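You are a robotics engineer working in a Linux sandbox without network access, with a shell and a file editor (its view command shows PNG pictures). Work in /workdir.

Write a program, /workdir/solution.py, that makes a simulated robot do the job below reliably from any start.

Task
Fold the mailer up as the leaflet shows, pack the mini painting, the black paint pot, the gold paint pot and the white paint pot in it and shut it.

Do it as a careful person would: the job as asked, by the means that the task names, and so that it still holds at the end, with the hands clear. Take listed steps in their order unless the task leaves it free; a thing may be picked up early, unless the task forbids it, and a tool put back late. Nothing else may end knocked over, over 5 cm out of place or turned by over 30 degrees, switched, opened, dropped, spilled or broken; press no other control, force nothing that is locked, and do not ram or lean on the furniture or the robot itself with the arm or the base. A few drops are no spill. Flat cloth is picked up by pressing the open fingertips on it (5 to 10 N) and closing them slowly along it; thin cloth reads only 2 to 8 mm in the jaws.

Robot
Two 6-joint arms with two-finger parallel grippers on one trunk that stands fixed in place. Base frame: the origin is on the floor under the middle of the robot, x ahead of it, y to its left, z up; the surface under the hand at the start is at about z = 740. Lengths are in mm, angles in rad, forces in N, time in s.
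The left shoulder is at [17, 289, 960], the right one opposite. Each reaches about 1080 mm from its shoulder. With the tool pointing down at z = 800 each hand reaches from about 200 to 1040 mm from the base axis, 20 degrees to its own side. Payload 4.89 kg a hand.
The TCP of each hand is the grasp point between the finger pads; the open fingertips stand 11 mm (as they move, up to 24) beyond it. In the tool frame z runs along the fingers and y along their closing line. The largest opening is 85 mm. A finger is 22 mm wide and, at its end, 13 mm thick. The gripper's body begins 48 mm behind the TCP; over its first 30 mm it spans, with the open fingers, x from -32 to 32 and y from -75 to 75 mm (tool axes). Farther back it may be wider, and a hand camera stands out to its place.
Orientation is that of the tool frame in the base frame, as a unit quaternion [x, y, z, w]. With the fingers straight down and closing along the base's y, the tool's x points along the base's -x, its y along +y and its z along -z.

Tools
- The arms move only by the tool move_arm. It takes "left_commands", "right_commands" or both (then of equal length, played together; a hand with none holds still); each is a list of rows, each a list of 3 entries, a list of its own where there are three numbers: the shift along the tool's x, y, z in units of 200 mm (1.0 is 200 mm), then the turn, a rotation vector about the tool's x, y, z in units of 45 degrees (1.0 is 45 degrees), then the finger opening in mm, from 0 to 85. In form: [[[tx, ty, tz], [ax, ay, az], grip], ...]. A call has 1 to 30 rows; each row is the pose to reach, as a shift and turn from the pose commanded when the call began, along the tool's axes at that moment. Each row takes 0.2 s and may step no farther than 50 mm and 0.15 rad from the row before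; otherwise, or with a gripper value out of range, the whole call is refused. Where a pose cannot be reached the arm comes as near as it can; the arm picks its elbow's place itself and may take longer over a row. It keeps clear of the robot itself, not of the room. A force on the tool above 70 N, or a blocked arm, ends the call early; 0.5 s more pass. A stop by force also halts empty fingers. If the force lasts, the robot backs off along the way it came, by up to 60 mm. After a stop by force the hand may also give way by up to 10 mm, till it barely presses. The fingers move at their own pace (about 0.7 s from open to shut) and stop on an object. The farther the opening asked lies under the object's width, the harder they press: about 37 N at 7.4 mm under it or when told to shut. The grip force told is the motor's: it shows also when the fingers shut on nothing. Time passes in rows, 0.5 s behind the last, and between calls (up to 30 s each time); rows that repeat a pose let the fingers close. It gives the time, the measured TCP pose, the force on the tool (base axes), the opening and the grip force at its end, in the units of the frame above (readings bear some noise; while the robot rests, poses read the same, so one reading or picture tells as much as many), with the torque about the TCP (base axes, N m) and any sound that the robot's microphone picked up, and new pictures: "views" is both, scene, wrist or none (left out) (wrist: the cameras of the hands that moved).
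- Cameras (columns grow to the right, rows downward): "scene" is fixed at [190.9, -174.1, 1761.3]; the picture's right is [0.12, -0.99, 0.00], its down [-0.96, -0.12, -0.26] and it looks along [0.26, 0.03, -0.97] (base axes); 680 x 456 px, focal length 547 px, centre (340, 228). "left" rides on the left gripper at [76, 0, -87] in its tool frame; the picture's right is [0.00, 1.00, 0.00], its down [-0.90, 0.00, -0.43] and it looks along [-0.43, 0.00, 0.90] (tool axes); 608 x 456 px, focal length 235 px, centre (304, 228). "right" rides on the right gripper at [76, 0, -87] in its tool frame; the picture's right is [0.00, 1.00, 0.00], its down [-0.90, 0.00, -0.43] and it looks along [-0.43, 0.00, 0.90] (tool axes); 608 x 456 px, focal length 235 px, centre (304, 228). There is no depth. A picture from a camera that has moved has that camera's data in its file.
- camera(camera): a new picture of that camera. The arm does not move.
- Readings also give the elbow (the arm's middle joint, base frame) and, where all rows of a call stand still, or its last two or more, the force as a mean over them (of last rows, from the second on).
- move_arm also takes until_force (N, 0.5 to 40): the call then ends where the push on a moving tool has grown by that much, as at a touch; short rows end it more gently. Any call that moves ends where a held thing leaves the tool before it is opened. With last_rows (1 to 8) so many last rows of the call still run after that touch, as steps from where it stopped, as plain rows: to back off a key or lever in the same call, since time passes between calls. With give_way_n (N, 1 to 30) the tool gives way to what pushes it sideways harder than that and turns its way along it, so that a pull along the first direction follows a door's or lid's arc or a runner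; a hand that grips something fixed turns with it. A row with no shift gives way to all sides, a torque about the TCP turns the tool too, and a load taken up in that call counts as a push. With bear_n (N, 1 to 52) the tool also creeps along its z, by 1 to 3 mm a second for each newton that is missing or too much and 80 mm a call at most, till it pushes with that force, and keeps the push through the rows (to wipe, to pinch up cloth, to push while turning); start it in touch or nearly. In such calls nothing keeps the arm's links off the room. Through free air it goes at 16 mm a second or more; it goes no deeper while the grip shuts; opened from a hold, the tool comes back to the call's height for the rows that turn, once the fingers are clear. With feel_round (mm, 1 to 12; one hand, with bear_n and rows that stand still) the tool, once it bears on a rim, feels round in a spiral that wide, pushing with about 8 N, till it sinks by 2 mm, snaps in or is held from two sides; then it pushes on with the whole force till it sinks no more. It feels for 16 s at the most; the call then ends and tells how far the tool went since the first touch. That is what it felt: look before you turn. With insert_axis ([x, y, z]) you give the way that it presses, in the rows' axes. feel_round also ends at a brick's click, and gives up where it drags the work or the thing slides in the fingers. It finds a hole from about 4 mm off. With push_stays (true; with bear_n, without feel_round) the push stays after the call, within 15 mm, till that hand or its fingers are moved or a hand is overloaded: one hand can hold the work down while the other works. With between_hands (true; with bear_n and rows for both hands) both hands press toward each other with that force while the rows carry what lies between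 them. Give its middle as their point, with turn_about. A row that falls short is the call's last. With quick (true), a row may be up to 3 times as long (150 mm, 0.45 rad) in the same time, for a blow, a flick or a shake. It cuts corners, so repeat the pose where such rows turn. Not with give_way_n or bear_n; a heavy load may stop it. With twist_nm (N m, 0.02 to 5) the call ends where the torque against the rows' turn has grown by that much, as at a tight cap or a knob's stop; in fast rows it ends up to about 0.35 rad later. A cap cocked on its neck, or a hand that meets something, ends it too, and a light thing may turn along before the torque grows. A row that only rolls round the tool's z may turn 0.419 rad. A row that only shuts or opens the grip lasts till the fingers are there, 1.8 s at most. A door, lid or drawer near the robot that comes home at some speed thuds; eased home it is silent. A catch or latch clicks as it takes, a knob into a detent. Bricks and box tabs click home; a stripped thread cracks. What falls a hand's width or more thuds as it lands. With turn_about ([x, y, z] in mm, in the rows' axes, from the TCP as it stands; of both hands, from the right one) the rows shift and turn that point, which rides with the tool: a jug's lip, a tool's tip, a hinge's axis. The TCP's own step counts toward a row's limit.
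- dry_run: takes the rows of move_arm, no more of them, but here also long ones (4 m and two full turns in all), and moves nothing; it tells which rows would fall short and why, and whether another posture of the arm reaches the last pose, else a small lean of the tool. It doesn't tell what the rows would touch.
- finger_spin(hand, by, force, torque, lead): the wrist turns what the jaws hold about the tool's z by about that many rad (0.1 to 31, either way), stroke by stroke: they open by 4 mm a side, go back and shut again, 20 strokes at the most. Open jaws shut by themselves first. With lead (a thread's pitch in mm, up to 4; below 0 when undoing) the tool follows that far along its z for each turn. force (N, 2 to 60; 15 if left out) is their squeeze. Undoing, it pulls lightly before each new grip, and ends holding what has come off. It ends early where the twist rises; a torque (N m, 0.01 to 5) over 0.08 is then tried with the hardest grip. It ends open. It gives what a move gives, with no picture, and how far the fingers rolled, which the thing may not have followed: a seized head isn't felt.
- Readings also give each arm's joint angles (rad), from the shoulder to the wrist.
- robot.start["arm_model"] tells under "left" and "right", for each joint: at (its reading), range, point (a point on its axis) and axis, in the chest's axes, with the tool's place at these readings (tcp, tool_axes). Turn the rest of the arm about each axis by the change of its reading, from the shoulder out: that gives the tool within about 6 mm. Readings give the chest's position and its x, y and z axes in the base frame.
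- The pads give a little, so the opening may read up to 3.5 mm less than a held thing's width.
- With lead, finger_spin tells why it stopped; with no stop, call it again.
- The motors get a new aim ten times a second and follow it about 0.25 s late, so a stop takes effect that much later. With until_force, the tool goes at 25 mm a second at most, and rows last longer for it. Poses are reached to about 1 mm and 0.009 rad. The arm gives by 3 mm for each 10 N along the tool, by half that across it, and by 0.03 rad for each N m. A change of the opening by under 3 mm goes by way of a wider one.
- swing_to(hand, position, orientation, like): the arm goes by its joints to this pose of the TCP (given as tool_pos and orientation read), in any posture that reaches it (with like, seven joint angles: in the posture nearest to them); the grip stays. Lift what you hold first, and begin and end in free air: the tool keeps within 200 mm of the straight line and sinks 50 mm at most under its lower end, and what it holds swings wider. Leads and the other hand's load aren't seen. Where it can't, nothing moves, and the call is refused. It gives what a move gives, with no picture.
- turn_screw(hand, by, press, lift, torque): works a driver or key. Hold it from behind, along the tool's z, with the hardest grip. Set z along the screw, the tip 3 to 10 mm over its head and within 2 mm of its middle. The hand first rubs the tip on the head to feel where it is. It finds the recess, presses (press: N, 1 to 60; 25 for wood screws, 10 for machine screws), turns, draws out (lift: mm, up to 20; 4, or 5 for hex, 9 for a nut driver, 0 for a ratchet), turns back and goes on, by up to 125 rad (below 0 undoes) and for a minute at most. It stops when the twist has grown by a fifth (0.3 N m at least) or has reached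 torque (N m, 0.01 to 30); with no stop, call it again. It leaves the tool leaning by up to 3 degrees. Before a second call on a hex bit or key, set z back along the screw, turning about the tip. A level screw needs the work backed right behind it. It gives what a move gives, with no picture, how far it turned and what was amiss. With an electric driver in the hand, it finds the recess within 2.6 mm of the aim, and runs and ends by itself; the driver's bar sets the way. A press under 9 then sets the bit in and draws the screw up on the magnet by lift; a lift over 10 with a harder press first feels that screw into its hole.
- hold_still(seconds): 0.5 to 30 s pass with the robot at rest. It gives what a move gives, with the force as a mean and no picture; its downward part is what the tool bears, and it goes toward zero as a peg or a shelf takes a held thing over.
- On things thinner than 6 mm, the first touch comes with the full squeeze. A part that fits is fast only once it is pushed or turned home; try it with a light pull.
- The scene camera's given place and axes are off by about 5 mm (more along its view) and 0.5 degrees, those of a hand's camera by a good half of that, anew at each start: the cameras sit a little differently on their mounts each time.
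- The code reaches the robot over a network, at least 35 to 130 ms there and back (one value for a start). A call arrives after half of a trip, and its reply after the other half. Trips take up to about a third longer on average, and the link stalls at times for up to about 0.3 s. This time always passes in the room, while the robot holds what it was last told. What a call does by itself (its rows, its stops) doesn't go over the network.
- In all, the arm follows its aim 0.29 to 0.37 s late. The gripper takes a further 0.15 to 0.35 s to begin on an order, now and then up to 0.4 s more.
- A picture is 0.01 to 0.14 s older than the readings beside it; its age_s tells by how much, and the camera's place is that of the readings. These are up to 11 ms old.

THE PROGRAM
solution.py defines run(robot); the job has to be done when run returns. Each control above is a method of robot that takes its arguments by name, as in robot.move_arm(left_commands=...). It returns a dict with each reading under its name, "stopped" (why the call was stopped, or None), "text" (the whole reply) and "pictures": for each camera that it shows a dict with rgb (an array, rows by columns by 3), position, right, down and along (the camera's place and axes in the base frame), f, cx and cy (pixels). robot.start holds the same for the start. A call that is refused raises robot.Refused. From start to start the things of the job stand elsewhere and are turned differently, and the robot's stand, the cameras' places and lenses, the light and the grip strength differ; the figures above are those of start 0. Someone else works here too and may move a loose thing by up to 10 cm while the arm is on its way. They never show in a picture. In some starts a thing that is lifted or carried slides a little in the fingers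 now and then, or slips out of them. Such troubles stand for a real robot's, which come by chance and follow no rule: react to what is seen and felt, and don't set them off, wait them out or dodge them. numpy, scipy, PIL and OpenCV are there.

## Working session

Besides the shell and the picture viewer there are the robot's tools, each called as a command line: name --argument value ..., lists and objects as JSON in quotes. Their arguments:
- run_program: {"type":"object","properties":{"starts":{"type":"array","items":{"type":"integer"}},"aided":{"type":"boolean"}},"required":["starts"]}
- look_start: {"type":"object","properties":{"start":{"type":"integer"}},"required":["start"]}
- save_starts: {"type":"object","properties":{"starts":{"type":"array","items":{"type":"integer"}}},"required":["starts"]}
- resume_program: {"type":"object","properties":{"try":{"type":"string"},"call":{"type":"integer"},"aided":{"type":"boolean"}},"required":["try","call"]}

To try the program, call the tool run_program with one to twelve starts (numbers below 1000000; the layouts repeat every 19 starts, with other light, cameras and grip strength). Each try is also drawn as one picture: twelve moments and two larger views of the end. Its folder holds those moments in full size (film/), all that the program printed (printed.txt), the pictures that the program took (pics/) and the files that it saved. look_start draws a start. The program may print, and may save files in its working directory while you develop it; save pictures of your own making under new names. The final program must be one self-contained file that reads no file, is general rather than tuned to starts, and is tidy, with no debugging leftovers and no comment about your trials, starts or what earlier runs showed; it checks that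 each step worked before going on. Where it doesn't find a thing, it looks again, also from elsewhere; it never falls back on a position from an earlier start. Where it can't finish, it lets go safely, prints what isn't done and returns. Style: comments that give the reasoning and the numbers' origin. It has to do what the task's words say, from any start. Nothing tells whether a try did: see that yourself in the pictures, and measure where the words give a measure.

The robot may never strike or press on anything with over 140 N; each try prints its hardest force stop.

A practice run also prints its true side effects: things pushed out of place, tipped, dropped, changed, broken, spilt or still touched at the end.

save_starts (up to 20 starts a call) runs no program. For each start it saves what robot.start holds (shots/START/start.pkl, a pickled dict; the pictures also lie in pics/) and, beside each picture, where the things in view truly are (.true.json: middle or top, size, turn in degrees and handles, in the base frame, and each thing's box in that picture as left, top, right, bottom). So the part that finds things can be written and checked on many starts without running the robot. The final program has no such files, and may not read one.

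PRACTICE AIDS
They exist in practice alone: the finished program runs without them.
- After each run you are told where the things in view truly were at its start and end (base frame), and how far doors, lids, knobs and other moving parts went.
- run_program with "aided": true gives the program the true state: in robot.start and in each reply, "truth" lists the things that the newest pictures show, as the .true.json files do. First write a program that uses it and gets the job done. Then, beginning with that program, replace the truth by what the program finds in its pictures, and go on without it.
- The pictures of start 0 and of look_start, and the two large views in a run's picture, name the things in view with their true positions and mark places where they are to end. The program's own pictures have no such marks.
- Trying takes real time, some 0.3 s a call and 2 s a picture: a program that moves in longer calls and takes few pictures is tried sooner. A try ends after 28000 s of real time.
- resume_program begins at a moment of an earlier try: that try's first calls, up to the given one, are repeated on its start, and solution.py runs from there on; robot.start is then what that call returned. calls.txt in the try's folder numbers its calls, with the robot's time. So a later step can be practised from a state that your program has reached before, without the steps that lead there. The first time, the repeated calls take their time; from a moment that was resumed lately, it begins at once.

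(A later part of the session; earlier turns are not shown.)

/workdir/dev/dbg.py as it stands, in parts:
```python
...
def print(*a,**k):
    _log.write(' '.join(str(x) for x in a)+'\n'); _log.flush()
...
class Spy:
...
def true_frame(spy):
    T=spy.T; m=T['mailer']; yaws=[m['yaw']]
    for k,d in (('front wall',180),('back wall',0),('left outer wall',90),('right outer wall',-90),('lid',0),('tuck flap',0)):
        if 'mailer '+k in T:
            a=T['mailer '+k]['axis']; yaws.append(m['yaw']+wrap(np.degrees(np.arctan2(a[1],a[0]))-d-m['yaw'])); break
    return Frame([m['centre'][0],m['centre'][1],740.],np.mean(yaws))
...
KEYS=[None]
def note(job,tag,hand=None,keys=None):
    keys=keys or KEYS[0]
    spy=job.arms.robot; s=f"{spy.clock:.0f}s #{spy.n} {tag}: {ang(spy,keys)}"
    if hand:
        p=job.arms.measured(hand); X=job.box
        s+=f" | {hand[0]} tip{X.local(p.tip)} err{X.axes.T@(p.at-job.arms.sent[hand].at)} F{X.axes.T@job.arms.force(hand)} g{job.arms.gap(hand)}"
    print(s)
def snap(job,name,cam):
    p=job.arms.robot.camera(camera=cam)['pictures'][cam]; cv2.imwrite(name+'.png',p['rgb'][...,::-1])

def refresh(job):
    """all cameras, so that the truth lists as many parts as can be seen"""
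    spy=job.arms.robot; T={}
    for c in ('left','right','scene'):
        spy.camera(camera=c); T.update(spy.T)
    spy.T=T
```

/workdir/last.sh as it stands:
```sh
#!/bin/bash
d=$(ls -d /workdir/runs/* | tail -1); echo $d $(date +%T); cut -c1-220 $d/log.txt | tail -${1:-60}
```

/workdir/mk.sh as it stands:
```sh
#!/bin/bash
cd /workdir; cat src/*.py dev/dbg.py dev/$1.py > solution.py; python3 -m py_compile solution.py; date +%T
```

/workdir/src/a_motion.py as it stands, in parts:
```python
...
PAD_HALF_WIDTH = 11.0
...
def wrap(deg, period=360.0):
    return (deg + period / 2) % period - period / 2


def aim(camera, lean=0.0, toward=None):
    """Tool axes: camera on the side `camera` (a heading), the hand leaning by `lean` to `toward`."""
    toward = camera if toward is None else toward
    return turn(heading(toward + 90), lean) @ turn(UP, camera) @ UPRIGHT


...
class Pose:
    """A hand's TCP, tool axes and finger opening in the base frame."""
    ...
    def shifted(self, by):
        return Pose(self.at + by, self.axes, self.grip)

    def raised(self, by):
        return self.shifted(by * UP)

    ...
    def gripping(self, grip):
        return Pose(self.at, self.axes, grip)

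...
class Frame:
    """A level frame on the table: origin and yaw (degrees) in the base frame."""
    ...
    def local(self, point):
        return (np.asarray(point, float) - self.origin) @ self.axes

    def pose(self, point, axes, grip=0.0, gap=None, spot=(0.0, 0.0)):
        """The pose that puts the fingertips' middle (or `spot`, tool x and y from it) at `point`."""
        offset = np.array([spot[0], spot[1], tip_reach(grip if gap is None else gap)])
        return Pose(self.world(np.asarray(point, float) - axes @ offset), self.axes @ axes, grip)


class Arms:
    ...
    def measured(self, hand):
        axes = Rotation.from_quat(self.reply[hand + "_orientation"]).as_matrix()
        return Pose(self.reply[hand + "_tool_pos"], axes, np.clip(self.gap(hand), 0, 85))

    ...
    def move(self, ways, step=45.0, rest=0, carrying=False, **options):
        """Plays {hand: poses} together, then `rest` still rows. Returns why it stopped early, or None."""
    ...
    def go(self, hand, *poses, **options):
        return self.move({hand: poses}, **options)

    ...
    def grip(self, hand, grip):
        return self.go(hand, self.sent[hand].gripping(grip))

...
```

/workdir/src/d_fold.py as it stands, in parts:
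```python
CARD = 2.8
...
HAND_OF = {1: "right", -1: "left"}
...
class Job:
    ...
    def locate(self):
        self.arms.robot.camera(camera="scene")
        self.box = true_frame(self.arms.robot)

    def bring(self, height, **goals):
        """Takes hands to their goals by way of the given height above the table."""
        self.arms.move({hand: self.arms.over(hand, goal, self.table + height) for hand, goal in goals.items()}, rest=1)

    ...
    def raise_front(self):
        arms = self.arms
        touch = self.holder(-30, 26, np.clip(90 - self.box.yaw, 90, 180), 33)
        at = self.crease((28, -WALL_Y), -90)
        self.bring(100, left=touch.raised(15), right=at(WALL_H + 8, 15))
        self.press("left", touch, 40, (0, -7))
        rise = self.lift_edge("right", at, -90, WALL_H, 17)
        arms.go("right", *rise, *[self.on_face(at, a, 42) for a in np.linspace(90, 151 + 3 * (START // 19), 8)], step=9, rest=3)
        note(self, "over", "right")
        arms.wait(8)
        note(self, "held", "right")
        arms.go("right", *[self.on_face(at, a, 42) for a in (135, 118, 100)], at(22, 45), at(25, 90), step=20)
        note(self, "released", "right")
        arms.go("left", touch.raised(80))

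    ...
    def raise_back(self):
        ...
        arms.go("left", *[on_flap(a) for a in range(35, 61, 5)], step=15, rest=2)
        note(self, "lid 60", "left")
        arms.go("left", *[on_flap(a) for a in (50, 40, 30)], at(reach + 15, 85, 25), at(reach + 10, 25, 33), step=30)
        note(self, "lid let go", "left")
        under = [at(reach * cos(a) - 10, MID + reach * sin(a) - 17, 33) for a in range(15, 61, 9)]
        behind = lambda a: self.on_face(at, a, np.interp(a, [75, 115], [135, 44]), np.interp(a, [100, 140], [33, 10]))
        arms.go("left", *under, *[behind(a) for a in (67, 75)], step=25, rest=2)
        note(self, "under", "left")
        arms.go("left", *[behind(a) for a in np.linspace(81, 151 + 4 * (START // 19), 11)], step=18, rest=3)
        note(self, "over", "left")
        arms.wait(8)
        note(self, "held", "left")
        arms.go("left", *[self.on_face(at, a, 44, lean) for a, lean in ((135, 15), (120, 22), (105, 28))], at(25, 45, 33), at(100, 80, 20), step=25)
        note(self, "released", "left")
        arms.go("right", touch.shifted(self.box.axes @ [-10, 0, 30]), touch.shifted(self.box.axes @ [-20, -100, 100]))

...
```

run_program --starts '[13,32,51]' --aided true

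```text
start 13: the program ran to its end; ended at 297 s after 145 calls; force stops 0; side effects: none; picture: runs/032_start13/film.png
truly, at the start (base frame, mm): mailer middle [538.0, 237.0, 741.0], turned -95.0 degrees; mini painting middle [524.0, -117.0, 754.0], turned 170.0 degrees; mailer inside top [542.0, 237.0, 743.0], turned -95.0 degrees; black paint pot middle [631.0, -82.0, 758.0], turned 158.0 degrees; gold paint pot middle [612.0, -157.0, 758.0], turned 167.0 degrees; white paint pot middle [593.0, -233.0, 758.0], turned 176.0 degrees; mailer left back ear middle [625.0, 340.0, 741.0], turned to 0.0 degrees (shut 90.0, open 0.0); mailer left outer wall middle [548.0, 355.0, 741.0], turned to -0.0 degrees (shut 90.0, open 0.0); mailer left wall top middle [551.0, 386.0, 741.0], turned to -0.0 degrees (shut 90.0, open 0.0); mailer left inner wall middle [553.0, 416.0, 741.0], turned to -0.0 degrees (shut 90.0, open 0.0); mailer left lid wing middle [703.0, 322.0, 741.0], turned to 0.0 degrees (shut 90.0, open 0.0); mailer back wall middle [617.0, 230.0, 741.0], turned to -0.0 degrees (shut 90.0, open 0.0); mailer left front ear middle [470.0, 353.0, 741.0], turned to -0.0 degrees (shut 90.0, open 0.0); mailer lid middle [694.0, 223.0, 741.0], turned to -0.0 degrees (shut 90.0, open 0.0); mailer front wall middle [460.0, 244.0, 741.0], turned to 0.0 degrees (shut 90.0, open 0.0); mailer tuck flap middle [767.0, 217.0, 741.0], turned to -0.0 degrees (shut 90.0, open 0.0)
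truly, at the end (base frame, mm): mailer middle [499.0, 313.0, 741.0], turned -90.0 degrees; mini painting middle [524.0, -117.0, 754.0], turned 170.0 degrees; mailer inside top [503.0, 313.0, 743.0], turned -90.0 degrees; black paint pot middle [631.0, -82.0, 758.0], turned 158.0 degrees; gold paint pot middle [612.0, -157.0, 758.0], turned 167.0 degrees; white paint pot middle [593.0, -233.0, 758.0], turned 176.0 degrees; mailer left lid wing middle [558.0, 413.0, 847.0], turned to 0.4 degrees (shut 90.0, open 0.0); mailer right lid wing middle [558.0, 214.0, 847.0], turned to 0.4 degrees (shut 90.0, open 0.0); mailer right wall top middle [499.0, 226.0, 797.0], turned to 78.6 degrees (shut 90.0, open 0.0); mailer left wall top middle [499.0, 401.0, 797.0], turned to 79.2 degrees (shut 90.0, open 0.0); mailer right outer wall middle [499.0, 222.0, 769.0], turned to 89.6 degrees (shut 90.0, open 0.0); mailer left outer wall middle [499.0, 404.0, 769.0], turned to 89.6 degrees (shut 90.0, open 0.0); mailer right inner wall middle [499.0, 229.0, 771.0], turned to 100.5 degrees (shut 90.0, open 0.0); mailer left inner wall middle [499.0, 397.0, 771.0], turned to 99.9 degrees (shut 90.0, open 0.0); mailer right back ear middle [531.0, 226.0, 770.0], turned to 89.5 degrees (shut 90.0, open 0.0); mailer left back ear middle [531.0, 401.0, 770.0], turned to 89.4 degrees (shut 90.0, open 0.0)
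truly, parts that move: mailer left back ear turns from 90 (shut) to 0 (open) degrees: 0 at the start, -20.8 to 166.6 on the way, 89.4 at the end; mailer left outer wall turns from 90 (shut) to 0 (open) degrees: -0 at the start, -0.2 to 90.7 on the way, 89.6 at the end; mailer left wall top turns from 90 (shut) to 0 (open) degrees: -0 at the start, -0 to 88.2 on the way, 79.2 at the end; mailer left inner wall turns from 90 (shut) to 0 (open) degrees: -0 at the start, -0 to 101 on the way, 99.9 at the end; mailer left lid wing turns from 90 (shut) to 0 (open) degrees: 0 at the start, 0 to 0.6 on the way, 0.4 at the end; mailer back wall turns from 90 (shut) to 0 (open) degrees: -0 at the start, -0 to 145.3 on the way, 83.3 at the end; mailer left front ear turns from 90 (shut) to 0 (open) degrees: -0 at the start, -14.9 to 165.8 on the way, 89.4 at the end; mailer lid turns from 90 (shut) to 0 (open) degrees: -0 at the start, -0 to 17.2 on the way, 4.4 at the end

start 32: the program ran to its end; ended at 300 s after 143 calls; force stops 0; side effects: none; picture: runs/032_start32/film.png
truly, at the start (base frame, mm): mailer middle [538.0, 237.0, 741.0], turned -95.0 degrees; mini painting middle [524.0, -117.0, 754.0], turned 170.0 degrees; mailer inside top [542.0, 236.0, 743.0], turned -95.0 degrees; black paint pot middle [631.0, -82.0, 758.0], turned 158.0 degrees; gold paint pot middle [612.0, -158.0, 758.0], turned 167.0 degrees; white paint pot middle [593.0, -233.0, 758.0], turned 176.0 degrees; mailer front wall middle [460.0, 244.0, 741.0], turned to 0.0 degrees (shut 90.0, open 0.0); mailer back wall middle [617.0, 230.0, 741.0], turned to -0.0 degrees (shut 90.0, open 0.0); mailer right front ear middle [451.0, 134.0, 741.0], turned to -0.0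 degrees (shut 90.0, open 0.0); mailer left front ear middle [470.0, 353.0, 741.0], turned to -0.0 degrees (shut 90.0, open 0.0); mailer right outer wall middle [528.0, 119.0, 741.0], turned to -0.0 degrees (shut 90.0, open 0.0); mailer left outer wall middle [548.0, 355.0, 741.0], turned to -0.0 degrees (shut 90.0, open 0.0); mailer right wall top middle [525.0, 88.0, 741.0], turned to -0.0 degrees (shut 90.0, open 0.0); mailer left wall top middle [551.0, 386.0, 741.0], turned to -0.0 degrees (shut 90.0, open 0.0); mailer right back ear middle [606.0, 121.0, 741.0], turned to 0.0 degrees (shut 90.0, open 0.0); mailer left back ear middle [625.0, 339.0, 741.0], turned to 0.0 degrees (shut 90.0, open 0.0)
truly, at the end (base frame, mm): mailer middle [500.0, 310.0, 741.0], turned -90.0 degrees; mini painting middle [524.0, -117.0, 754.0], turned 170.0 degrees; mailer inside top [504.0, 310.0, 743.0], turned -90.0 degrees; black paint pot middle [631.0, -82.0, 758.0], turned 158.0 degrees; gold paint pot middle [612.0, -158.0, 758.0], turned 167.0 degrees; white paint pot middle [593.0, -233.0, 758.0], turned 176.0 degrees; mailer right lid wing middle [555.0, 211.0, 847.0], turned to 0.3 degrees (shut 90.0, open 0.0); mailer left lid wing middle [555.0, 409.0, 847.0], turned to 1.3 degrees (shut 90.0, open 0.0); mailer right wall top middle [500.0, 222.0, 797.0], turned to 80.7 degrees (shut 90.0, open 0.0); mailer left wall top middle [500.0, 398.0, 798.0], turned to 73.7 degrees (shut 90.0, open 0.0); mailer right outer wall middle [500.0, 219.0, 769.0], turned to 89.5 degrees (shut 90.0, open 0.0); mailer left outer wall middle [500.0, 401.0, 769.0], turned to 89.7 degrees (shut 90.0, open 0.0); mailer right inner wall middle [500.0, 226.0, 771.0], turned to 98.4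 degrees (shut 90.0, open 0.0); mailer left inner wall middle [500.0, 394.0, 772.0], turned to 105.3 degrees (shut 90.0, open 0.0); mailer right back ear middle [530.0, 223.0, 769.0], turned to 89.5 degrees (shut 90.0, open 0.0); mailer left back ear middle [531.0, 398.0, 769.0], turned to 89.5 degrees (shut 90.0, open 0.0)
truly, parts that move: mailer front wall turns from 90 (shut) to 0 (open) degrees: 0 at the start, 0 to 141.4 on the way, 88.6 at the end; mailer back wall turns from 90 (shut) to 0 (open) degrees: -0 at the start, -0 to 148.4 on the way, 86.3 at the end; mailer right front ear turns from 90 (shut) to 0 (open) degrees: -0 at the start, -14 to 168 on the way, 89.4 at the end; mailer left front ear turns from 90 (shut) to 0 (open) degrees: -0 at the start, -14 to 165.9 on the way, 89.5 at the end; mailer right outer wall turns from 90 (shut) to 0 (open) degrees: -0 at the start, -0 to 90.7 on the way, 89.5 at the end; mailer left outer wall turns from 90 (shut) to 0 (open) degrees: -0 at the start, -0.2 to 90.7 on the way, 89.7 at the end; mailer right wall top turns from 90 (shut) to 0 (open) degrees: -0 at the start, -0 to 98.1 on the way, 80.7 at the end; mailer left wall top turns from 90 (shut) to 0 (open) degrees: -0 at the start, -0 to 98.1 on the way, 73.7 at the end

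start 51: the program ran to its end; ended at 295 s after 143 calls; force stops 0; side effects: none; picture: runs/032_start51/film.png
truly, at the start (base frame, mm): mailer middle [538.0, 237.0, 741.0], turned -95.0 degrees; mini painting middle [524.0, -117.0, 754.0], turned 170.0 degrees; mailer inside top [542.0, 236.0, 743.0], turned -95.0 degrees; black paint pot middle [631.0, -82.0, 758.0], turned 158.0 degrees; gold paint pot middle [612.0, -158.0, 758.0], turned 167.0 degrees; white paint pot middle [593.0, -233.0, 758.0], turned 176.0 degrees; small goods board middle [563.0, -147.0, 743.0], turned 166.0 degrees; mailer left back ear middle [625.0, 339.0, 741.0], turned to 0.0 degrees (shut 90.0, open 0.0); mailer left lid wing middle [703.0, 322.0, 741.0], turned to 0.0 degrees (shut 90.0, open 0.0); mailer left outer wall middle [548.0, 355.0, 741.0], turned to -0.0 degrees (shut 90.0, open 0.0); mailer left wall top middle [551.0, 386.0, 741.0], turned to -0.0 degrees (shut 90.0, open 0.0); mailer left inner wall middle [554.0, 415.0, 741.0], turned to -0.0 degrees (shut 90.0, open 0.0); mailer back wall middle [617.0, 230.0, 741.0], turned to -0.0 degrees (shut 90.0, open 0.0); mailer leaflet middle [836.0, -124.0, 873.0], turned -86.0 degrees; mailer lid middle [694.0, 223.0, 741.0], turned to -0.0 degrees (shut 90.0, open 0.0); mailer right inner wall middle [523.0, 58.0, 741.0], turned to -0.0 degrees (shut 90.0, open 0.0)
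truly, at the end (base frame, mm): mailer middle [499.0, 311.0, 741.0], turned -90.0 degrees; mini painting middle [524.0, -117.0, 754.0], turned 170.0 degrees; mailer inside top [503.0, 311.0, 743.0], turned -90.0 degrees; black paint pot middle [631.0, -82.0, 758.0], turned 158.0 degrees; gold paint pot middle [612.0, -158.0, 758.0], turned 167.0 degrees; white paint pot middle [593.0, -233.0, 758.0], turned 176.0 degrees; mailer left lid wing middle [557.0, 410.0, 847.0], turned to 0.4 degrees (shut 90.0, open 0.0); mailer right lid wing middle [556.0, 212.0, 847.0], turned to 0.4 degrees (shut 90.0, open 0.0); mailer left wall top middle [499.0, 399.0, 797.0], turned to 81.6 degrees (shut 90.0, open 0.0); mailer right wall top middle [498.0, 223.0, 797.0], turned to 76.7 degrees (shut 90.0, open 0.0); mailer left outer wall middle [499.0, 402.0, 769.0], turned to 89.5 degrees (shut 90.0, open 0.0); mailer right outer wall middle [498.0, 220.0, 769.0], turned to 89.6 degrees (shut 90.0, open 0.0); mailer left inner wall middle [499.0, 395.0, 771.0], turned to 97.6 degrees (shut 90.0, open 0.0); mailer right inner wall middle [498.0, 227.0, 771.0], turned to 102.4 degrees (shut 90.0, open 0.0); mailer left back ear middle [531.0, 399.0, 770.0], turned to 89.5 degrees (shut 90.0, open 0.0); mailer right back ear middle [530.0, 223.0, 770.0], turned to 89.5 degrees (shut 90.0, open 0.0)
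truly, parts that move: mailer left back ear turns from 90 (shut) to 0 (open) degrees: 0 at the start, -41 to 165.1 on the way, 89.5 at the end; mailer left lid wing turns from 90 (shut) to 0 (open) degrees: 0 at the start, 0 to 1.4 on the way, 0.4 at the end; mailer left outer wall turns from 90 (shut) to 0 (open) degrees: -0 at the start, -0.2 to 90.7 on the way, 89.5 at the end; mailer left wall top turns from 90 (shut) to 0 (open) degrees: -0 at the start, -0 to 96.8 on the way, 81.6 at the end; mailer left inner wall turns from 90 (shut) to 0 (open) degrees: -0 at the start, -0 to 101.6 on the way, 97.6 at the end; mailer back wall turns from 90 (shut) to 0 (open) degrees: -0 at the start, -0.1 to 151.4 on the way, 84.4 at the end; mailer lid turns from 90 (shut) to 0 (open) degrees: -0 at the start, -0 to 22.5 on the way, 8.2 at the end; mailer right inner wall turns from 90 (shut) to 0 (open) degrees: -0 at the start, -0 to 103.9 on the way, 102.4 at the end
```

```bash
cd /workdir; for d in $(ls -d runs/*|tail -3); do echo $d; cut -c1-190 $d/log.txt | sed 's/err\[[^]]*\]//; s/| . tip\[[^]]*\]//' | awk '/ held| front:| back:|ear 30|ears|squared|side up|push|pinch|end|SOUND|TROUBLE|STOP/' | grep -v "ear held\|front held"; done
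```

```text
runs/032_start13
30s #11 held: F=142 lfe=-15 rfe=-15 @[539 237 741]-94.0 t0   F[-0.5 -7.7  9.9] g0.1
34s #14 front: F=84 lfe=-0 rfe=-0 @[537 237 742]-94.0 t0
113s #45 held: F=83 B=145 Lid=4 T=47 lbe=-21 @[550 277 741]-1.0 t0   F[-1.   6.1  7.7] g0.1
117s #48 back: B=85 Lid=4 T=47 lbe=-8 @[548 277 742]-1.0 t0
140s #57 ear 30: F=83 rfe=-0 rbe=35 rw=0 @[499 313 742]-91.0 t0   F[1.8 1.2 0.1] g0.0
158s #62 ear 30: F=83 rfe=31 rbe=98 @[501 314 742]-89.0 t0   F[-0.  -1.6  0.3] g0.0
170s #68 ears: F=83 rfe=99 rbe=98 rw=0 @[500 313 742]-90.0 t0
185s #75 ear 30: F=84 lfe=-0 lbe=33 lw=1 @[498 313 742]-90.0 t0   F[-1.9 -0.2 -0.8] g0.0
203s #80 ear 30: F=83 B=78 lfe=36 lbe=98 @[499 313 742]-91.0 t0   F[-1.3  0.2 -0.1] g0.0
222s #85 squared: F=83 B=91 lbe=98 lw=0 @[498 313 742]-90.0 t0   F[-0.2  0.  -0.3] g0.0
223s #89 ears: F=83 B=84 lfe=98 rfe=99 rbe=98 lw=0 rw=0 @[498 313 742]-90.0 t0
233s #94 side up: F=83 lfe=98 lbe=98 lo=85 lt=6 li=6 @[500 314 742]-90.0 t0   F[-0.4 -0.2 -0.1] g0.0
246s #103 pushed down: F=89 B=83 lfe=98 lbe=95 lo=90 lt=86 li=54 @[500 314 742]-90.0 t0   F[0.9 0.1 1.6] g42.8
247s #104 pinch 32: F=89 lfe=94 lbe=92 lo=90 lt=88 li=64 @[499 313 742]-90.0 t0   F[-1.4  1.2  1.7] g32.7
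248s #105 pinch 21: F=89 lfe=92 lbe=90 lo=89 lt=86 li=79 @[499 313 742]-90.0 t0   F[-0.9  0.3  0.4] g21.1
250s #106 pinch 14: F=89 lfe=91 lbe=90 lo=90 lt=74 li=99 @[500 314 742]-90.0 t0   F[ 0.4 -0.9  5.4] g15.6
   STOP 107 stopped in row 2 (left hand): the held thing left the tool; the commanded pose is now the measured one
252s #108 pinch 9: F=89 lfe=90 lbe=89 lo=90 lt=80 li=100 @[499 314 742]-90.0 t0   F[ 2.   0.4 -0.3] g9.7
254s #112 pinched: F=89 lfe=90 lbe=90 lo=90 lt=80 li=101 @[499 313 742]-90.0 t0   F[-1.4  0.3  0.1] g9.4
   SOUND 119 heard: click
267s #119 side up: rfe=99 ro=85 rt=7 ri=6 @[499 313 742]-90.0 t0   F[ 0.9  0.2 -0.2] g0.0
279s #127 pushed down: F=89 rfe=98 rbe=95 ro=90 rt=89 ri=49 @[499 313 742]-90.0 t0   F[-1.2 -0.2  1.1] g43.5
280s #128 pinch 32: F=89 rfe=92 ro=89 rt=91 ri=60 @[499 313 742]-90.0 t0   F[-0.2 -0.7  1.5] g33.0
282s #129 pinch 21: F=89 rfe=91 ro=89 rt=90 ri=73 @[500 313 742]-90.0 t0   F[-1.5 -0.4  1. ] g22.0
   STOP 130 stopped in row 2 (right hand): the held thing left the tool; the commanded pose is now the measured one
   STOP 131 stopped in row 1 (right hand): the held thing left the tool; the commanded pose is now the measured one
286s #132 pinch 14: rfe=90 ro=90 rt=75 ri=104 @[499 313 742]-90.0 t0   F[-0.7  0.2 -0.2] g13.3
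288s #133 pinch 9: rfe=90 ro=90 rt=78 ri=102 @[499 313 742]-90.0 t0   F[-2.1 -0.4 -0.5] g9.8
289s #137 pinched: rfe=90 rbe=89 ro=90 rt=78 ri=102 @[499 313 742]-90.0 t0   F[ 1.2 -0.1  0.1] g9.0
296s #145 end: rfe=89 lbe=89 rbe=90 lo=90 lt=79 li=100 ro=90 rt=79 ri=100 lw=0 rw=0 @[499 313 741]-90.0 t0
runs/032_start32
31s #11 held: F=141 lfe=-14 rfe=-14 @[539 236 741]-94.0 t0   F[  2.1 -12.2  14.7] g0.0
35s #14 front: F=84 lfe=-0 rfe=-0 @[536 237 742]-94.0 t0
114s #45 held: F=83 B=148 Lid=3 T=48 lbe=-28 @[550 278 741]-1.0 t0   F[-0.2  6.9 11. ] g0.0
119s #48 back: B=88 Lid=3 T=48 lbe=-12 @[548 277 742]-1.0 t0
143s #57 ear 30: F=83 rfe=-0 rbe=36 rw=0 @[500 309 742]-90.0 t0   F[ 1.1  1.3 -0.2] g0.2
161s #62 ear 30: F=83 rfe=30 rbe=97 @[502 310 742]-89.0 t0   F[ 0.1 -2.8  0.3] g0.2
172s #68 ears: F=83 rfe=99 rbe=97 rw=0 @[500 310 742]-90.0 t0
188s #75 ear 30: F=83 lfe=-0 lbe=35 lw=0 @[499 310 742]-90.0 t0   F[-0.5  1.4 -0.6] g0.3
206s #80 ear 30: F=83 B=81 lfe=31 lbe=97 @[501 309 742]-91.0 t0   F[ 0.3 -1.3  0.8] g0.3
225s #85 squared: F=84 B=93 lbe=97 lw=6 @[499 310 742]-90.0 t1   F[-0.5  0.6  1.2] g0.3
226s #89 ears: F=83 B=88 lfe=98 rfe=99 rbe=97 lw=1 rw=0 @[500 310 742]-90.0 t0
236s #94 side up: F=82 lfe=98 lbe=97 lo=84 lt=7 li=6 @[500 310 742]-90.0 t1   F[-0.6  0.  -0.2] g0.3
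249s #103 pushed down: F=88 B=86 lfe=95 lbe=94 lo=90 lt=97 li=42 @[500 310 742]-90.0 t0   F[ 0.1 -0.3  2. ] g43.1
251s #104 pinch 32: F=88 B=86 lfe=93 lo=90 lt=98 li=53 @[500 310 742]-90.0 t0   F[ 1.4 -0.3  1.9] g32.5
253s #105 pinch 21: F=88 B=86 lfe=89 lo=89 lt=93 li=69 @[500 312 743]-90.0 t1   F[ 4.  -0.2  1.5] g23.4
254s #106 pinch 14: F=89 B=86 lfe=89 lo=89 lt=75 li=96 @[500 311 741]-90.0 t0   F[ 4.1 -0.7  3.3] g16.3
256s #107 pinch 9: F=89 B=86 lfe=90 lo=90 lt=70 li=108 @[501 311 741]-90.0 t0   F[ 2.6 -1.5  5.5] g10.7
257s #111 pinched: F=89 B=86 lfe=90 lbe=90 lo=90 lt=71 li=109 @[501 310 742]-90.0 t0   F[ 0.6 -1.1  6. ] g9.3
270s #118 side up: ro=84 rt=7 ri=6 @[500 310 742]-90.0 t0   F[ 0.6 -0.  -0.3] g0.0
282s #126 pushed down: F=89 rfe=95 rbe=94 ro=90 rt=98 ri=42 @[500 310 741]-90.0 t0   F[-0.9 -0.3  1.3] g42.4
283s #127 pinch 32: F=89 rfe=92 ro=90 rt=98 ri=53 @[500 310 741]-90.0 t0   F[-2.8 -1.1  0.6] g32.2
285s #128 pinch 21: F=89 rfe=89 ro=89 rt=95 ri=66 @[500 309 742]-90.0 t0   F[-4.1 -0.2 -0.7] g23.6
287s #129 pinch 14: rfe=89 ro=89 rt=79 ri=89 @[500 309 741]-90.0 t0   F[-1.1 -0.6  4.2] g17.9
   STOP 130 stopped in row 2 (right hand): the held thing left the tool; the commanded pose is now the measured one
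   SOUND 131 heard: click
290s #131 pinch 9: rfe=90 ro=90 rt=80 ri=100 @[500 310 742]-90.0 t0   F[ 0.2 -0.4  1.4] g9.5
292s #135 pinched: rfe=90 rbe=90 ro=90 rt=81 ri=100 @[500 310 742]-90.0 t0   F[2.3 0.3 0.5] g9.1
300s #143 end: rfe=89 lbe=90 rbe=90 lo=90 lt=74 li=105 ro=90 rt=81 ri=98 lw=1 rw=0 @[500 310 741]-90.0 t0
runs/032_start51
30s #11 held: F=147 lfe=-28 rfe=-28 @[539 237 741]-95.0 t0   F[-1.3 -9.9 12.7] g0.0
34s #14 front: F=87 lfe=-12 rfe=-12 @[537 237 742]-95.0 t0
112s #44 held: F=82 B=151 Lid=2 T=48 lbe=-41 @[549 278 741]-1.0 t0   F[-2.2  5.8 16. ] g0.1
116s #47 back: B=90 Lid=6 T=48 lbe=-18 @[547 277 742]-1.0 t0
138s #56 ear 30: F=83 rfe=-12 rbe=33 rw=0 @[500 311 742]-90.0 t0   F[ 0.9  1.2 -0.2] g0.0
156s #61 ear 30: F=83 B=80 rfe=30 rbe=98 @[501 312 742]-89.0 t0   F[-0.3 -1.5  0.5] g0.0
168s #67 ears: F=83 rfe=100 rbe=98 rw=0 @[500 311 742]-90.0 t0
183s #74 ear 30: F=83 lfe=-12 lbe=36 lw=0 @[500 311 742]-90.0 t0   F[0.6 0.8 0.2] g0.0
201s #79 ear 30: F=83 lfe=32 lbe=97 @[502 310 742]-91.0 t0   F[-0.3 -1.2  0.1] g0.0
219s #84 squared: F=83 B=91 lbe=97 lw=1 @[501 311 742]-90.0 t0   F[-0.1 -0.4  0.1] g0.0
220s #88 ears: F=83 B=86 rfe=100 rbe=98 lw=0 rw=0 @[501 311 742]-90.0 t0
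231s #93 side up: F=82 lfe=98 lbe=97 lo=85 lt=6 li=6 @[500 310 743]-90.0 t1   F[-0.6  0.   0.4] g0.0
244s #102 pushed down: F=88 B=85 lfe=96 lbe=94 lo=90 lt=94 li=47 @[501 309 742]-90.0 t1   F[ 0.3 -0.4  1.5] g43.1
246s #103 pinch 32: F=88 B=86 lfe=90 lbe=90 lo=89 lt=97 li=58 @[500 310 743]-90.0 t1   F[ 2.4 -0.1 -0.3] g29.8
247s #104 pinch 21: F=88 B=86 lfe=89 lbe=89 lo=89 lt=89 li=74 @[500 311 743]-90.0 t1   F[ 5.8 -0.6 -0.4] g22.6
   STOP 105 stopped in row 2 (left hand): the held thing left the tool; the commanded pose is now the measured one
250s #106 pinch 14: F=88 B=86 lfe=89 lbe=90 lo=90 lt=78 li=101 @[500 309 742]-90.0 t1   F[-0.5  0.3  0.1] g13.5
   SOUND 107 heard: click
252s #107 pinch 9: F=88 B=86 lfe=89 lbe=89 lo=90 lt=81 li=99 @[500 309 742]-90.0 t1   F[ 0.6 -0.8 -1.1] g18.0
253s #111 pinched: F=88 B=86 lfe=89 lbe=89 lo=90 lt=82 li=99 @[500 311 743]-90.0 t1   F[ 4.4 -1.   0.6] g9.2
266s #118 side up: rfe=100 ro=85 rt=6 ri=6 @[499 311 743]-90.0 t1   F[ 1.   0.5 -0.2] g0.1
278s #126 pushed down: F=88 B=84 rfe=96 rbe=94 ro=90 rt=93 ri=46 @[500 311 742]-90.0 t1   F[-0.7 -3.1  4.6] g42.8
280s #127 pinch 32: F=88 rfe=92 ro=90 rt=93 ri=58 @[500 311 743]-90.0 t1   F[-0.8 -2.3  4.8] g32.3
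281s #128 pinch 21: F=88 rfe=92 ro=89 rt=86 ri=78 @[500 311 743]-90.0 t1   F[-1.2 -1.7  2. ] g21.2
282s #129 pinch 14: rfe=89 ro=89 rt=72 ri=103 @[500 311 742]-90.0 t1   F[0.2 0.8 6.9] g13.4
   STOP 130 stopped in row 2 (right hand): the held thing left the tool; the commanded pose is now the measured one
285s #131 pinch 9: rfe=90 ro=90 rt=77 ri=104 @[499 310 743]-90.0 t1   F[-2.1  0.7 -0.1] g9.8
287s #135 pinched: rfe=90 rbe=90 ro=90 rt=76 ri=104 @[499 310 743]-90.0 t1   F[-1.9  0.1  0. ] g9.3
294s #143 end: rfe=89 lbe=90 rbe=90 lo=90 lt=82 li=98 ro=90 rt=77 ri=102 lw=0 rw=0 @[499 311 741]-90.0 t0
```

```bash
cd /workdir; sed -i 's/151 + 4 \* (START \/\/ 19)/155/; s/151 + 3 \* (START \/\/ 19)/151/' src/d_fold.py; cat > src/e_pack.py <<'EOF'
TOP = 58.0
BOARD = 6.0


class Packing(Job):
    def seat_tabs(self):
        arms = self.arms
        on = {HAND_OF[side]: self.box.pose([side * 86, -5, TOP], aim(-90, 8), spot=(PAD_HALF_WIDTH, 0.0)) for side in (1, -1)}
        self.bring(90, **{hand: pose.raised(12) for hand, pose in on.items()})
        arms.move({hand: [pose.raised(-5)] for hand, pose in on.items()}, step=6, rest=5)
        refresh(self)
        for hand in on:
            note(self, "seated", hand)
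        arms.move({hand: [pose.raised(30)] for hand, pose in on.items()})

    def nudge(self, start, end, y):
        arms = self.arms
        at = lambda x, z: self.box.pose([x, y, z], aim(-90, 20))
        arms.go("right", at(start, 42), rest=2)
        arms.go("right", at(start, 12), at(end, 12), step=10, rest=1)
        note(self, "nudged", "right")
        arms.go("right", at(end - 5 * np.sign(end - start), 14), at(end - 5 * np.sign(end - start), 45))

    def pack(self, name, width, height, depth, lean, x, y, drop=0.5):
        arms = self.arms
        refresh(self)
        thing = arms.robot.T[name]
        camera = 180 + wrap(thing["yaw"] + 90, 180) if width > 45 else 180
        spot = Frame([*thing["centre"][:2], self.table + BOARD], 0)
        grasp = spot.pose([0, 0, height - depth], aim(camera, lean), width + 24, gap=width)
        self.bring(100, right=grasp.raised(35))
        arms.go("right", grasp, step=15, rest=1)
        arms.grip("right", 0)
        note(self, "picked", "right")
        down = self.box.pose([x, y, CARD + drop + height - depth], aim(-90, lean), 0, gap=width)
        above = down.shifted(self.box.axes @ [0, min(0, -y), 72])
        arms.go("right", arms.sent["right"].raised(70), above, carrying=True)
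        note(self, "above", "right")
        arms.go("right", down.raised(30), down, step=12, rest=1, carrying=True)
        note(self, "down", "right")
        arms.grip("right", width + 5)
        arms.go("right", down.raised(30).gripping(width + 5), step=15)
        return above.gripping(width + 5)

    def pack_all(self):
        arms = self.arms
        def tell():
            refresh(self); T = arms.robot.T; X = true_frame(arms.robot) if "mailer" in T else self.box
            print("   box", X.origin, X.yaw, [(n[:4], X.local(T[n]["centre"]), T[n]["tilt"]) for n in T if "paint" in n])
        above = self.pack("mini painting", 50, 17, 10, 15, -22, 5)
        self.nudge(22, -49 + 25 + 11, 5)
        arms.go("right", above); tell()
        above = self.pack("black paint pot", 40, 24, 13, 22, 28, 26)
        self.nudge(-11, 55 - 20 - 14, 26)
        arms.go("right", above); tell()
        arms.go("right", self.pack("gold paint pot", 40, 24, 11, 22, 1, 26, 8)); tell()
        arms.go("right", self.pack("white paint pot", 40, 24, 13, 10, 28, -14)); tell()
EOF
cat > dev/m4.py <<'EOF'
def run(robot):
    spy=Spy(robot); job=Packing(spy); arms=job.arms
    job.locate()
    try:
        KEYS[0]='F B Lid T lo lt li ro rt ri'
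        job.seat_tabs()
        arms.move({'left':[job.box.pose([-250,-40,150],aim(180,0),85)],'right':[job.box.pose([220,-40,150],aim(-90,0),0)]},rest=2); refresh(job); note(job,'after')
        arms.move({'right':[Pose([480,60,830],aim(180),0)],'left':[Pose([480,330,1000],aim(90,50),85)]},rest=3)
        snap(job,'hand','left'); print(arms.measured('right').at)
        arms.go('left',job.box.pose([-250,-40,150],aim(180,0),85))
        KEYS[0]='B Lid T'
        job.pack_all()
    except Trouble as e: print('TROUBLE',e)
    except robot.Refused as e: print('REFUSED',e)
EOF
./mk.sh m4
```

```text
11:54:17
```

resume_program --try "032_start32" --call 143 --aided true

```text
start 32: the program ran to its end; ended at 351 s after 39 calls; force stops 1, the hardest at 85 N; side effects: mailer flap is still touched; mailer right roll is still touched; picture: runs/033_start32/film.png
truly, at the start (base frame, mm): mailer middle [538.0, 237.0, 741.0], turned -95.0 degrees; mini painting middle [524.0, -117.0, 754.0], turned 170.0 degrees; mailer inside top [542.0, 236.0, 743.0], turned -95.0 degrees; black paint pot middle [631.0, -82.0, 758.0], turned 158.0 degrees; gold paint pot middle [612.0, -158.0, 758.0], turned 167.0 degrees; white paint pot middle [593.0, -233.0, 758.0], turned 176.0 degrees; mailer front wall middle [460.0, 244.0, 741.0], turned to 0.0 degrees (shut 90.0, open 0.0); mailer back wall middle [617.0, 230.0, 741.0], turned to -0.0 degrees (shut 90.0, open 0.0); mailer right front ear middle [451.0, 134.0, 741.0], turned to -0.0 degrees (shut 90.0, open 0.0); mailer left front ear middle [470.0, 353.0, 741.0], turned to -0.0 degrees (shut 90.0, open 0.0); mailer right outer wall middle [528.0, 119.0, 741.0], turned to -0.0 degrees (shut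 90.0, open 0.0); mailer left outer wall middle [548.0, 355.0, 741.0], turned to -0.0 degrees (shut 90.0, open 0.0); mailer right wall top middle [525.0, 88.0, 741.0], turned to -0.0 degrees (shut 90.0, open 0.0); mailer left wall top middle [551.0, 386.0, 741.0], turned to -0.0 degrees (shut 90.0, open 0.0); mailer right back ear middle [606.0, 121.0, 741.0], turned to 0.0 degrees (shut 90.0, open 0.0); mailer left back ear middle [625.0, 339.0, 741.0], turned to 0.0 degrees (shut 90.0, open 0.0)
truly, at the end (base frame, mm): mailer middle [507.0, 363.0, 741.0], turned -89.0 degrees; mini painting middle [504.0, 406.0, 751.0], turned 91.0 degrees; mailer inside top [511.0, 363.0, 743.0], turned -89.0 degrees; black paint pot middle [608.0, 10.0, 752.0], turned -143.0 degrees; gold paint pot middle [612.0, -158.0, 758.0], turned 167.0 degrees; white paint pot middle [593.0, -233.0, 758.0], turned 176.0 degrees; mailer right wall top middle [509.0, 276.0, 796.0], turned to 94.1 degrees (shut 90.0, open 0.0); mailer right lid wing middle [565.0, 265.0, 847.0], turned to -0.9 degrees (shut 90.0, open 0.0); mailer right inner wall middle [509.0, 280.0, 769.0], turned to 85.2 degrees (shut 90.0, open 0.0); mailer right outer wall middle [509.0, 272.0, 769.0], turned to 90.3 degrees (shut 90.0, open 0.0); mailer right back ear middle [540.0, 277.0, 769.0], turned to 90.9 degrees (shut 90.0, open 0.0); mailer right front ear middle [479.0, 275.0, 768.0], turned to 90.9 degrees (shut 90.0, open 0.0); mailer lid middle [562.0, 364.0, 846.0], turned to 4.1 degrees (shut 90.0, open 0.0); mailer back wall middle [560.0, 364.0, 769.0], turned to 86.0 degrees (shut 90.0, open 0.0); mailer front wall middle [455.0, 362.0, 769.0], turned to 88.7 degrees (shut 90.0, open 0.0); mailer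 tuck flap middle [543.0, 364.0, 911.0], turned to 50.3 degrees (shut 90.0, open 0.0)
truly, parts that move: mailer front wall turns from 90 (shut) to 0 (open) degrees: 0 at the start, 0 to 141.5 on the way, 88.7 at the end; mailer back wall turns from 90 (shut) to 0 (open) degrees: -0 at the start, -0 to 148.6 on the way, 86 at the end; mailer right front ear turns from 90 (shut) to 0 (open) degrees: -0 at the start, -14.1 to 167.4 on the way, 90.9 at the end; mailer left front ear turns from 90 (shut) to 0 (open) degrees: -0 at the start, -14.1 to 166.3 on the way, 89.4 at the end; mailer right outer wall turns from 90 (shut) to 0 (open) degrees: -0 at the start, -0 to 90.7 on the way, 90.3 at the end; mailer left outer wall turns from 90 (shut) to 0 (open) degrees: -0 at the start, -0.2 to 90.7 on the way, 89.5 at the end; mailer right wall top turns from 90 (shut) to 0 (open) degrees: -0 at the start, -0 to 98 on the way, 94.1 at the end; mailer left wall top turns from 90 (shut) to 0 (open) degrees: -0 at the start, -0 to 98 on the way, 82.9 at the end
```

```bash
cd /workdir; ./last.sh 70; ls $(ls -d runs/*|tail -1)
```

```text
/workdir/runs/033_start32 12:07:32
304s #6 seated: lo=90 lt=82 li=97 ro=90 rt=81 ri=98 @[509 306 741]-90.0 t0 | r tip[87.3  5.7 59.5] err[ 1.4 -0.2  5. ] F[ 0.5 -0.7  5.5] g0.2
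304s #6 seated: lo=90 lt=82 li=97 ro=90 rt=81 ri=98 @[509 306 741]-90.0 t0 | l tip[-86.6   5.1  58.8] err[-0.6 -0.7  4.3] F[ 0.4 -3.  13.4] g0.0
309s #11 after: lo=90 lt=83 li=97 ro=90 rt=81 ri=98 @[509 307 741]-90.0 t0
[478.9  58.6 831.7]
322s #20 picked: B=86 Lid=4 T=49 @[509 307 741]-90.0 t0 | r tip[427.6  23.   14.8] err[ 1.7 -1.   1.8] F[-0.  -0.2  0.2] g50.1
326s #21 above: B=86 Lid=4 T=49 @[509 307 741]-90.0 t0 | r tip[-21.4  -1.2  85. ] err[ 0.6 -1.2  2.7] F[ 0.4 -0.4 -0.5] g50.1
328s #22 down: B=86 Lid=4 @[510 310 741]-90.0 t0 | r tip[-20.6   4.9  12.9] err[ 1.4 -0.1  2.6] F[ 0.9 -0.2  0.3] g50.1
334s #26 nudged: B=86 Lid=4 @[509 315 741]-90.0 t0 | r tip[-11.7   5.2  14.7] err[1.3 0.2 2.7] F[0.  0.9 0.5] g0.1
   box [509. 315. 740.] -90.0 [('mini', array([-43.,  -2.,  11.]), 0), ('blac', array([397., 122.,  18.]), 0), ('gold', array([473., 103.,  18.]), 0), ('whit', array([548.,  84.,  18.]), 0)]
345s #37 picked: B=86 Lid=4 T=49 @[510 313 741]-89.0 t0 | r tip[392.6 129.7  19.1] err[ 1.6 -1.4  2.2] F[-0.1 -0.   0.1] g39.5
   STOP 38 stopped in row 11 (right hand): the held thing left the tool; the commanded pose is now the measured one
347s #38 above: B=86 Lid=4 T=49 @[510 313 741]-89.0 t0 | r tip[135.1  39.3  86.3] err[0. 0. 0.] F[ 1.4  0.4 -1. ] g0.1
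   STOP 39 stopped in row 14 (right hand): the force on the tool passed its limit at 85 N (the readings are from after the stop); t
TROUBLE stopped in row 14 (right hand): the force on the tool passed its limit at 85 N (the readings are from after the stop); the commanded pose is now the measured one
calls.txt
film
film.png
hand.png
log.txt
pics
printed.txt
solution.py
```

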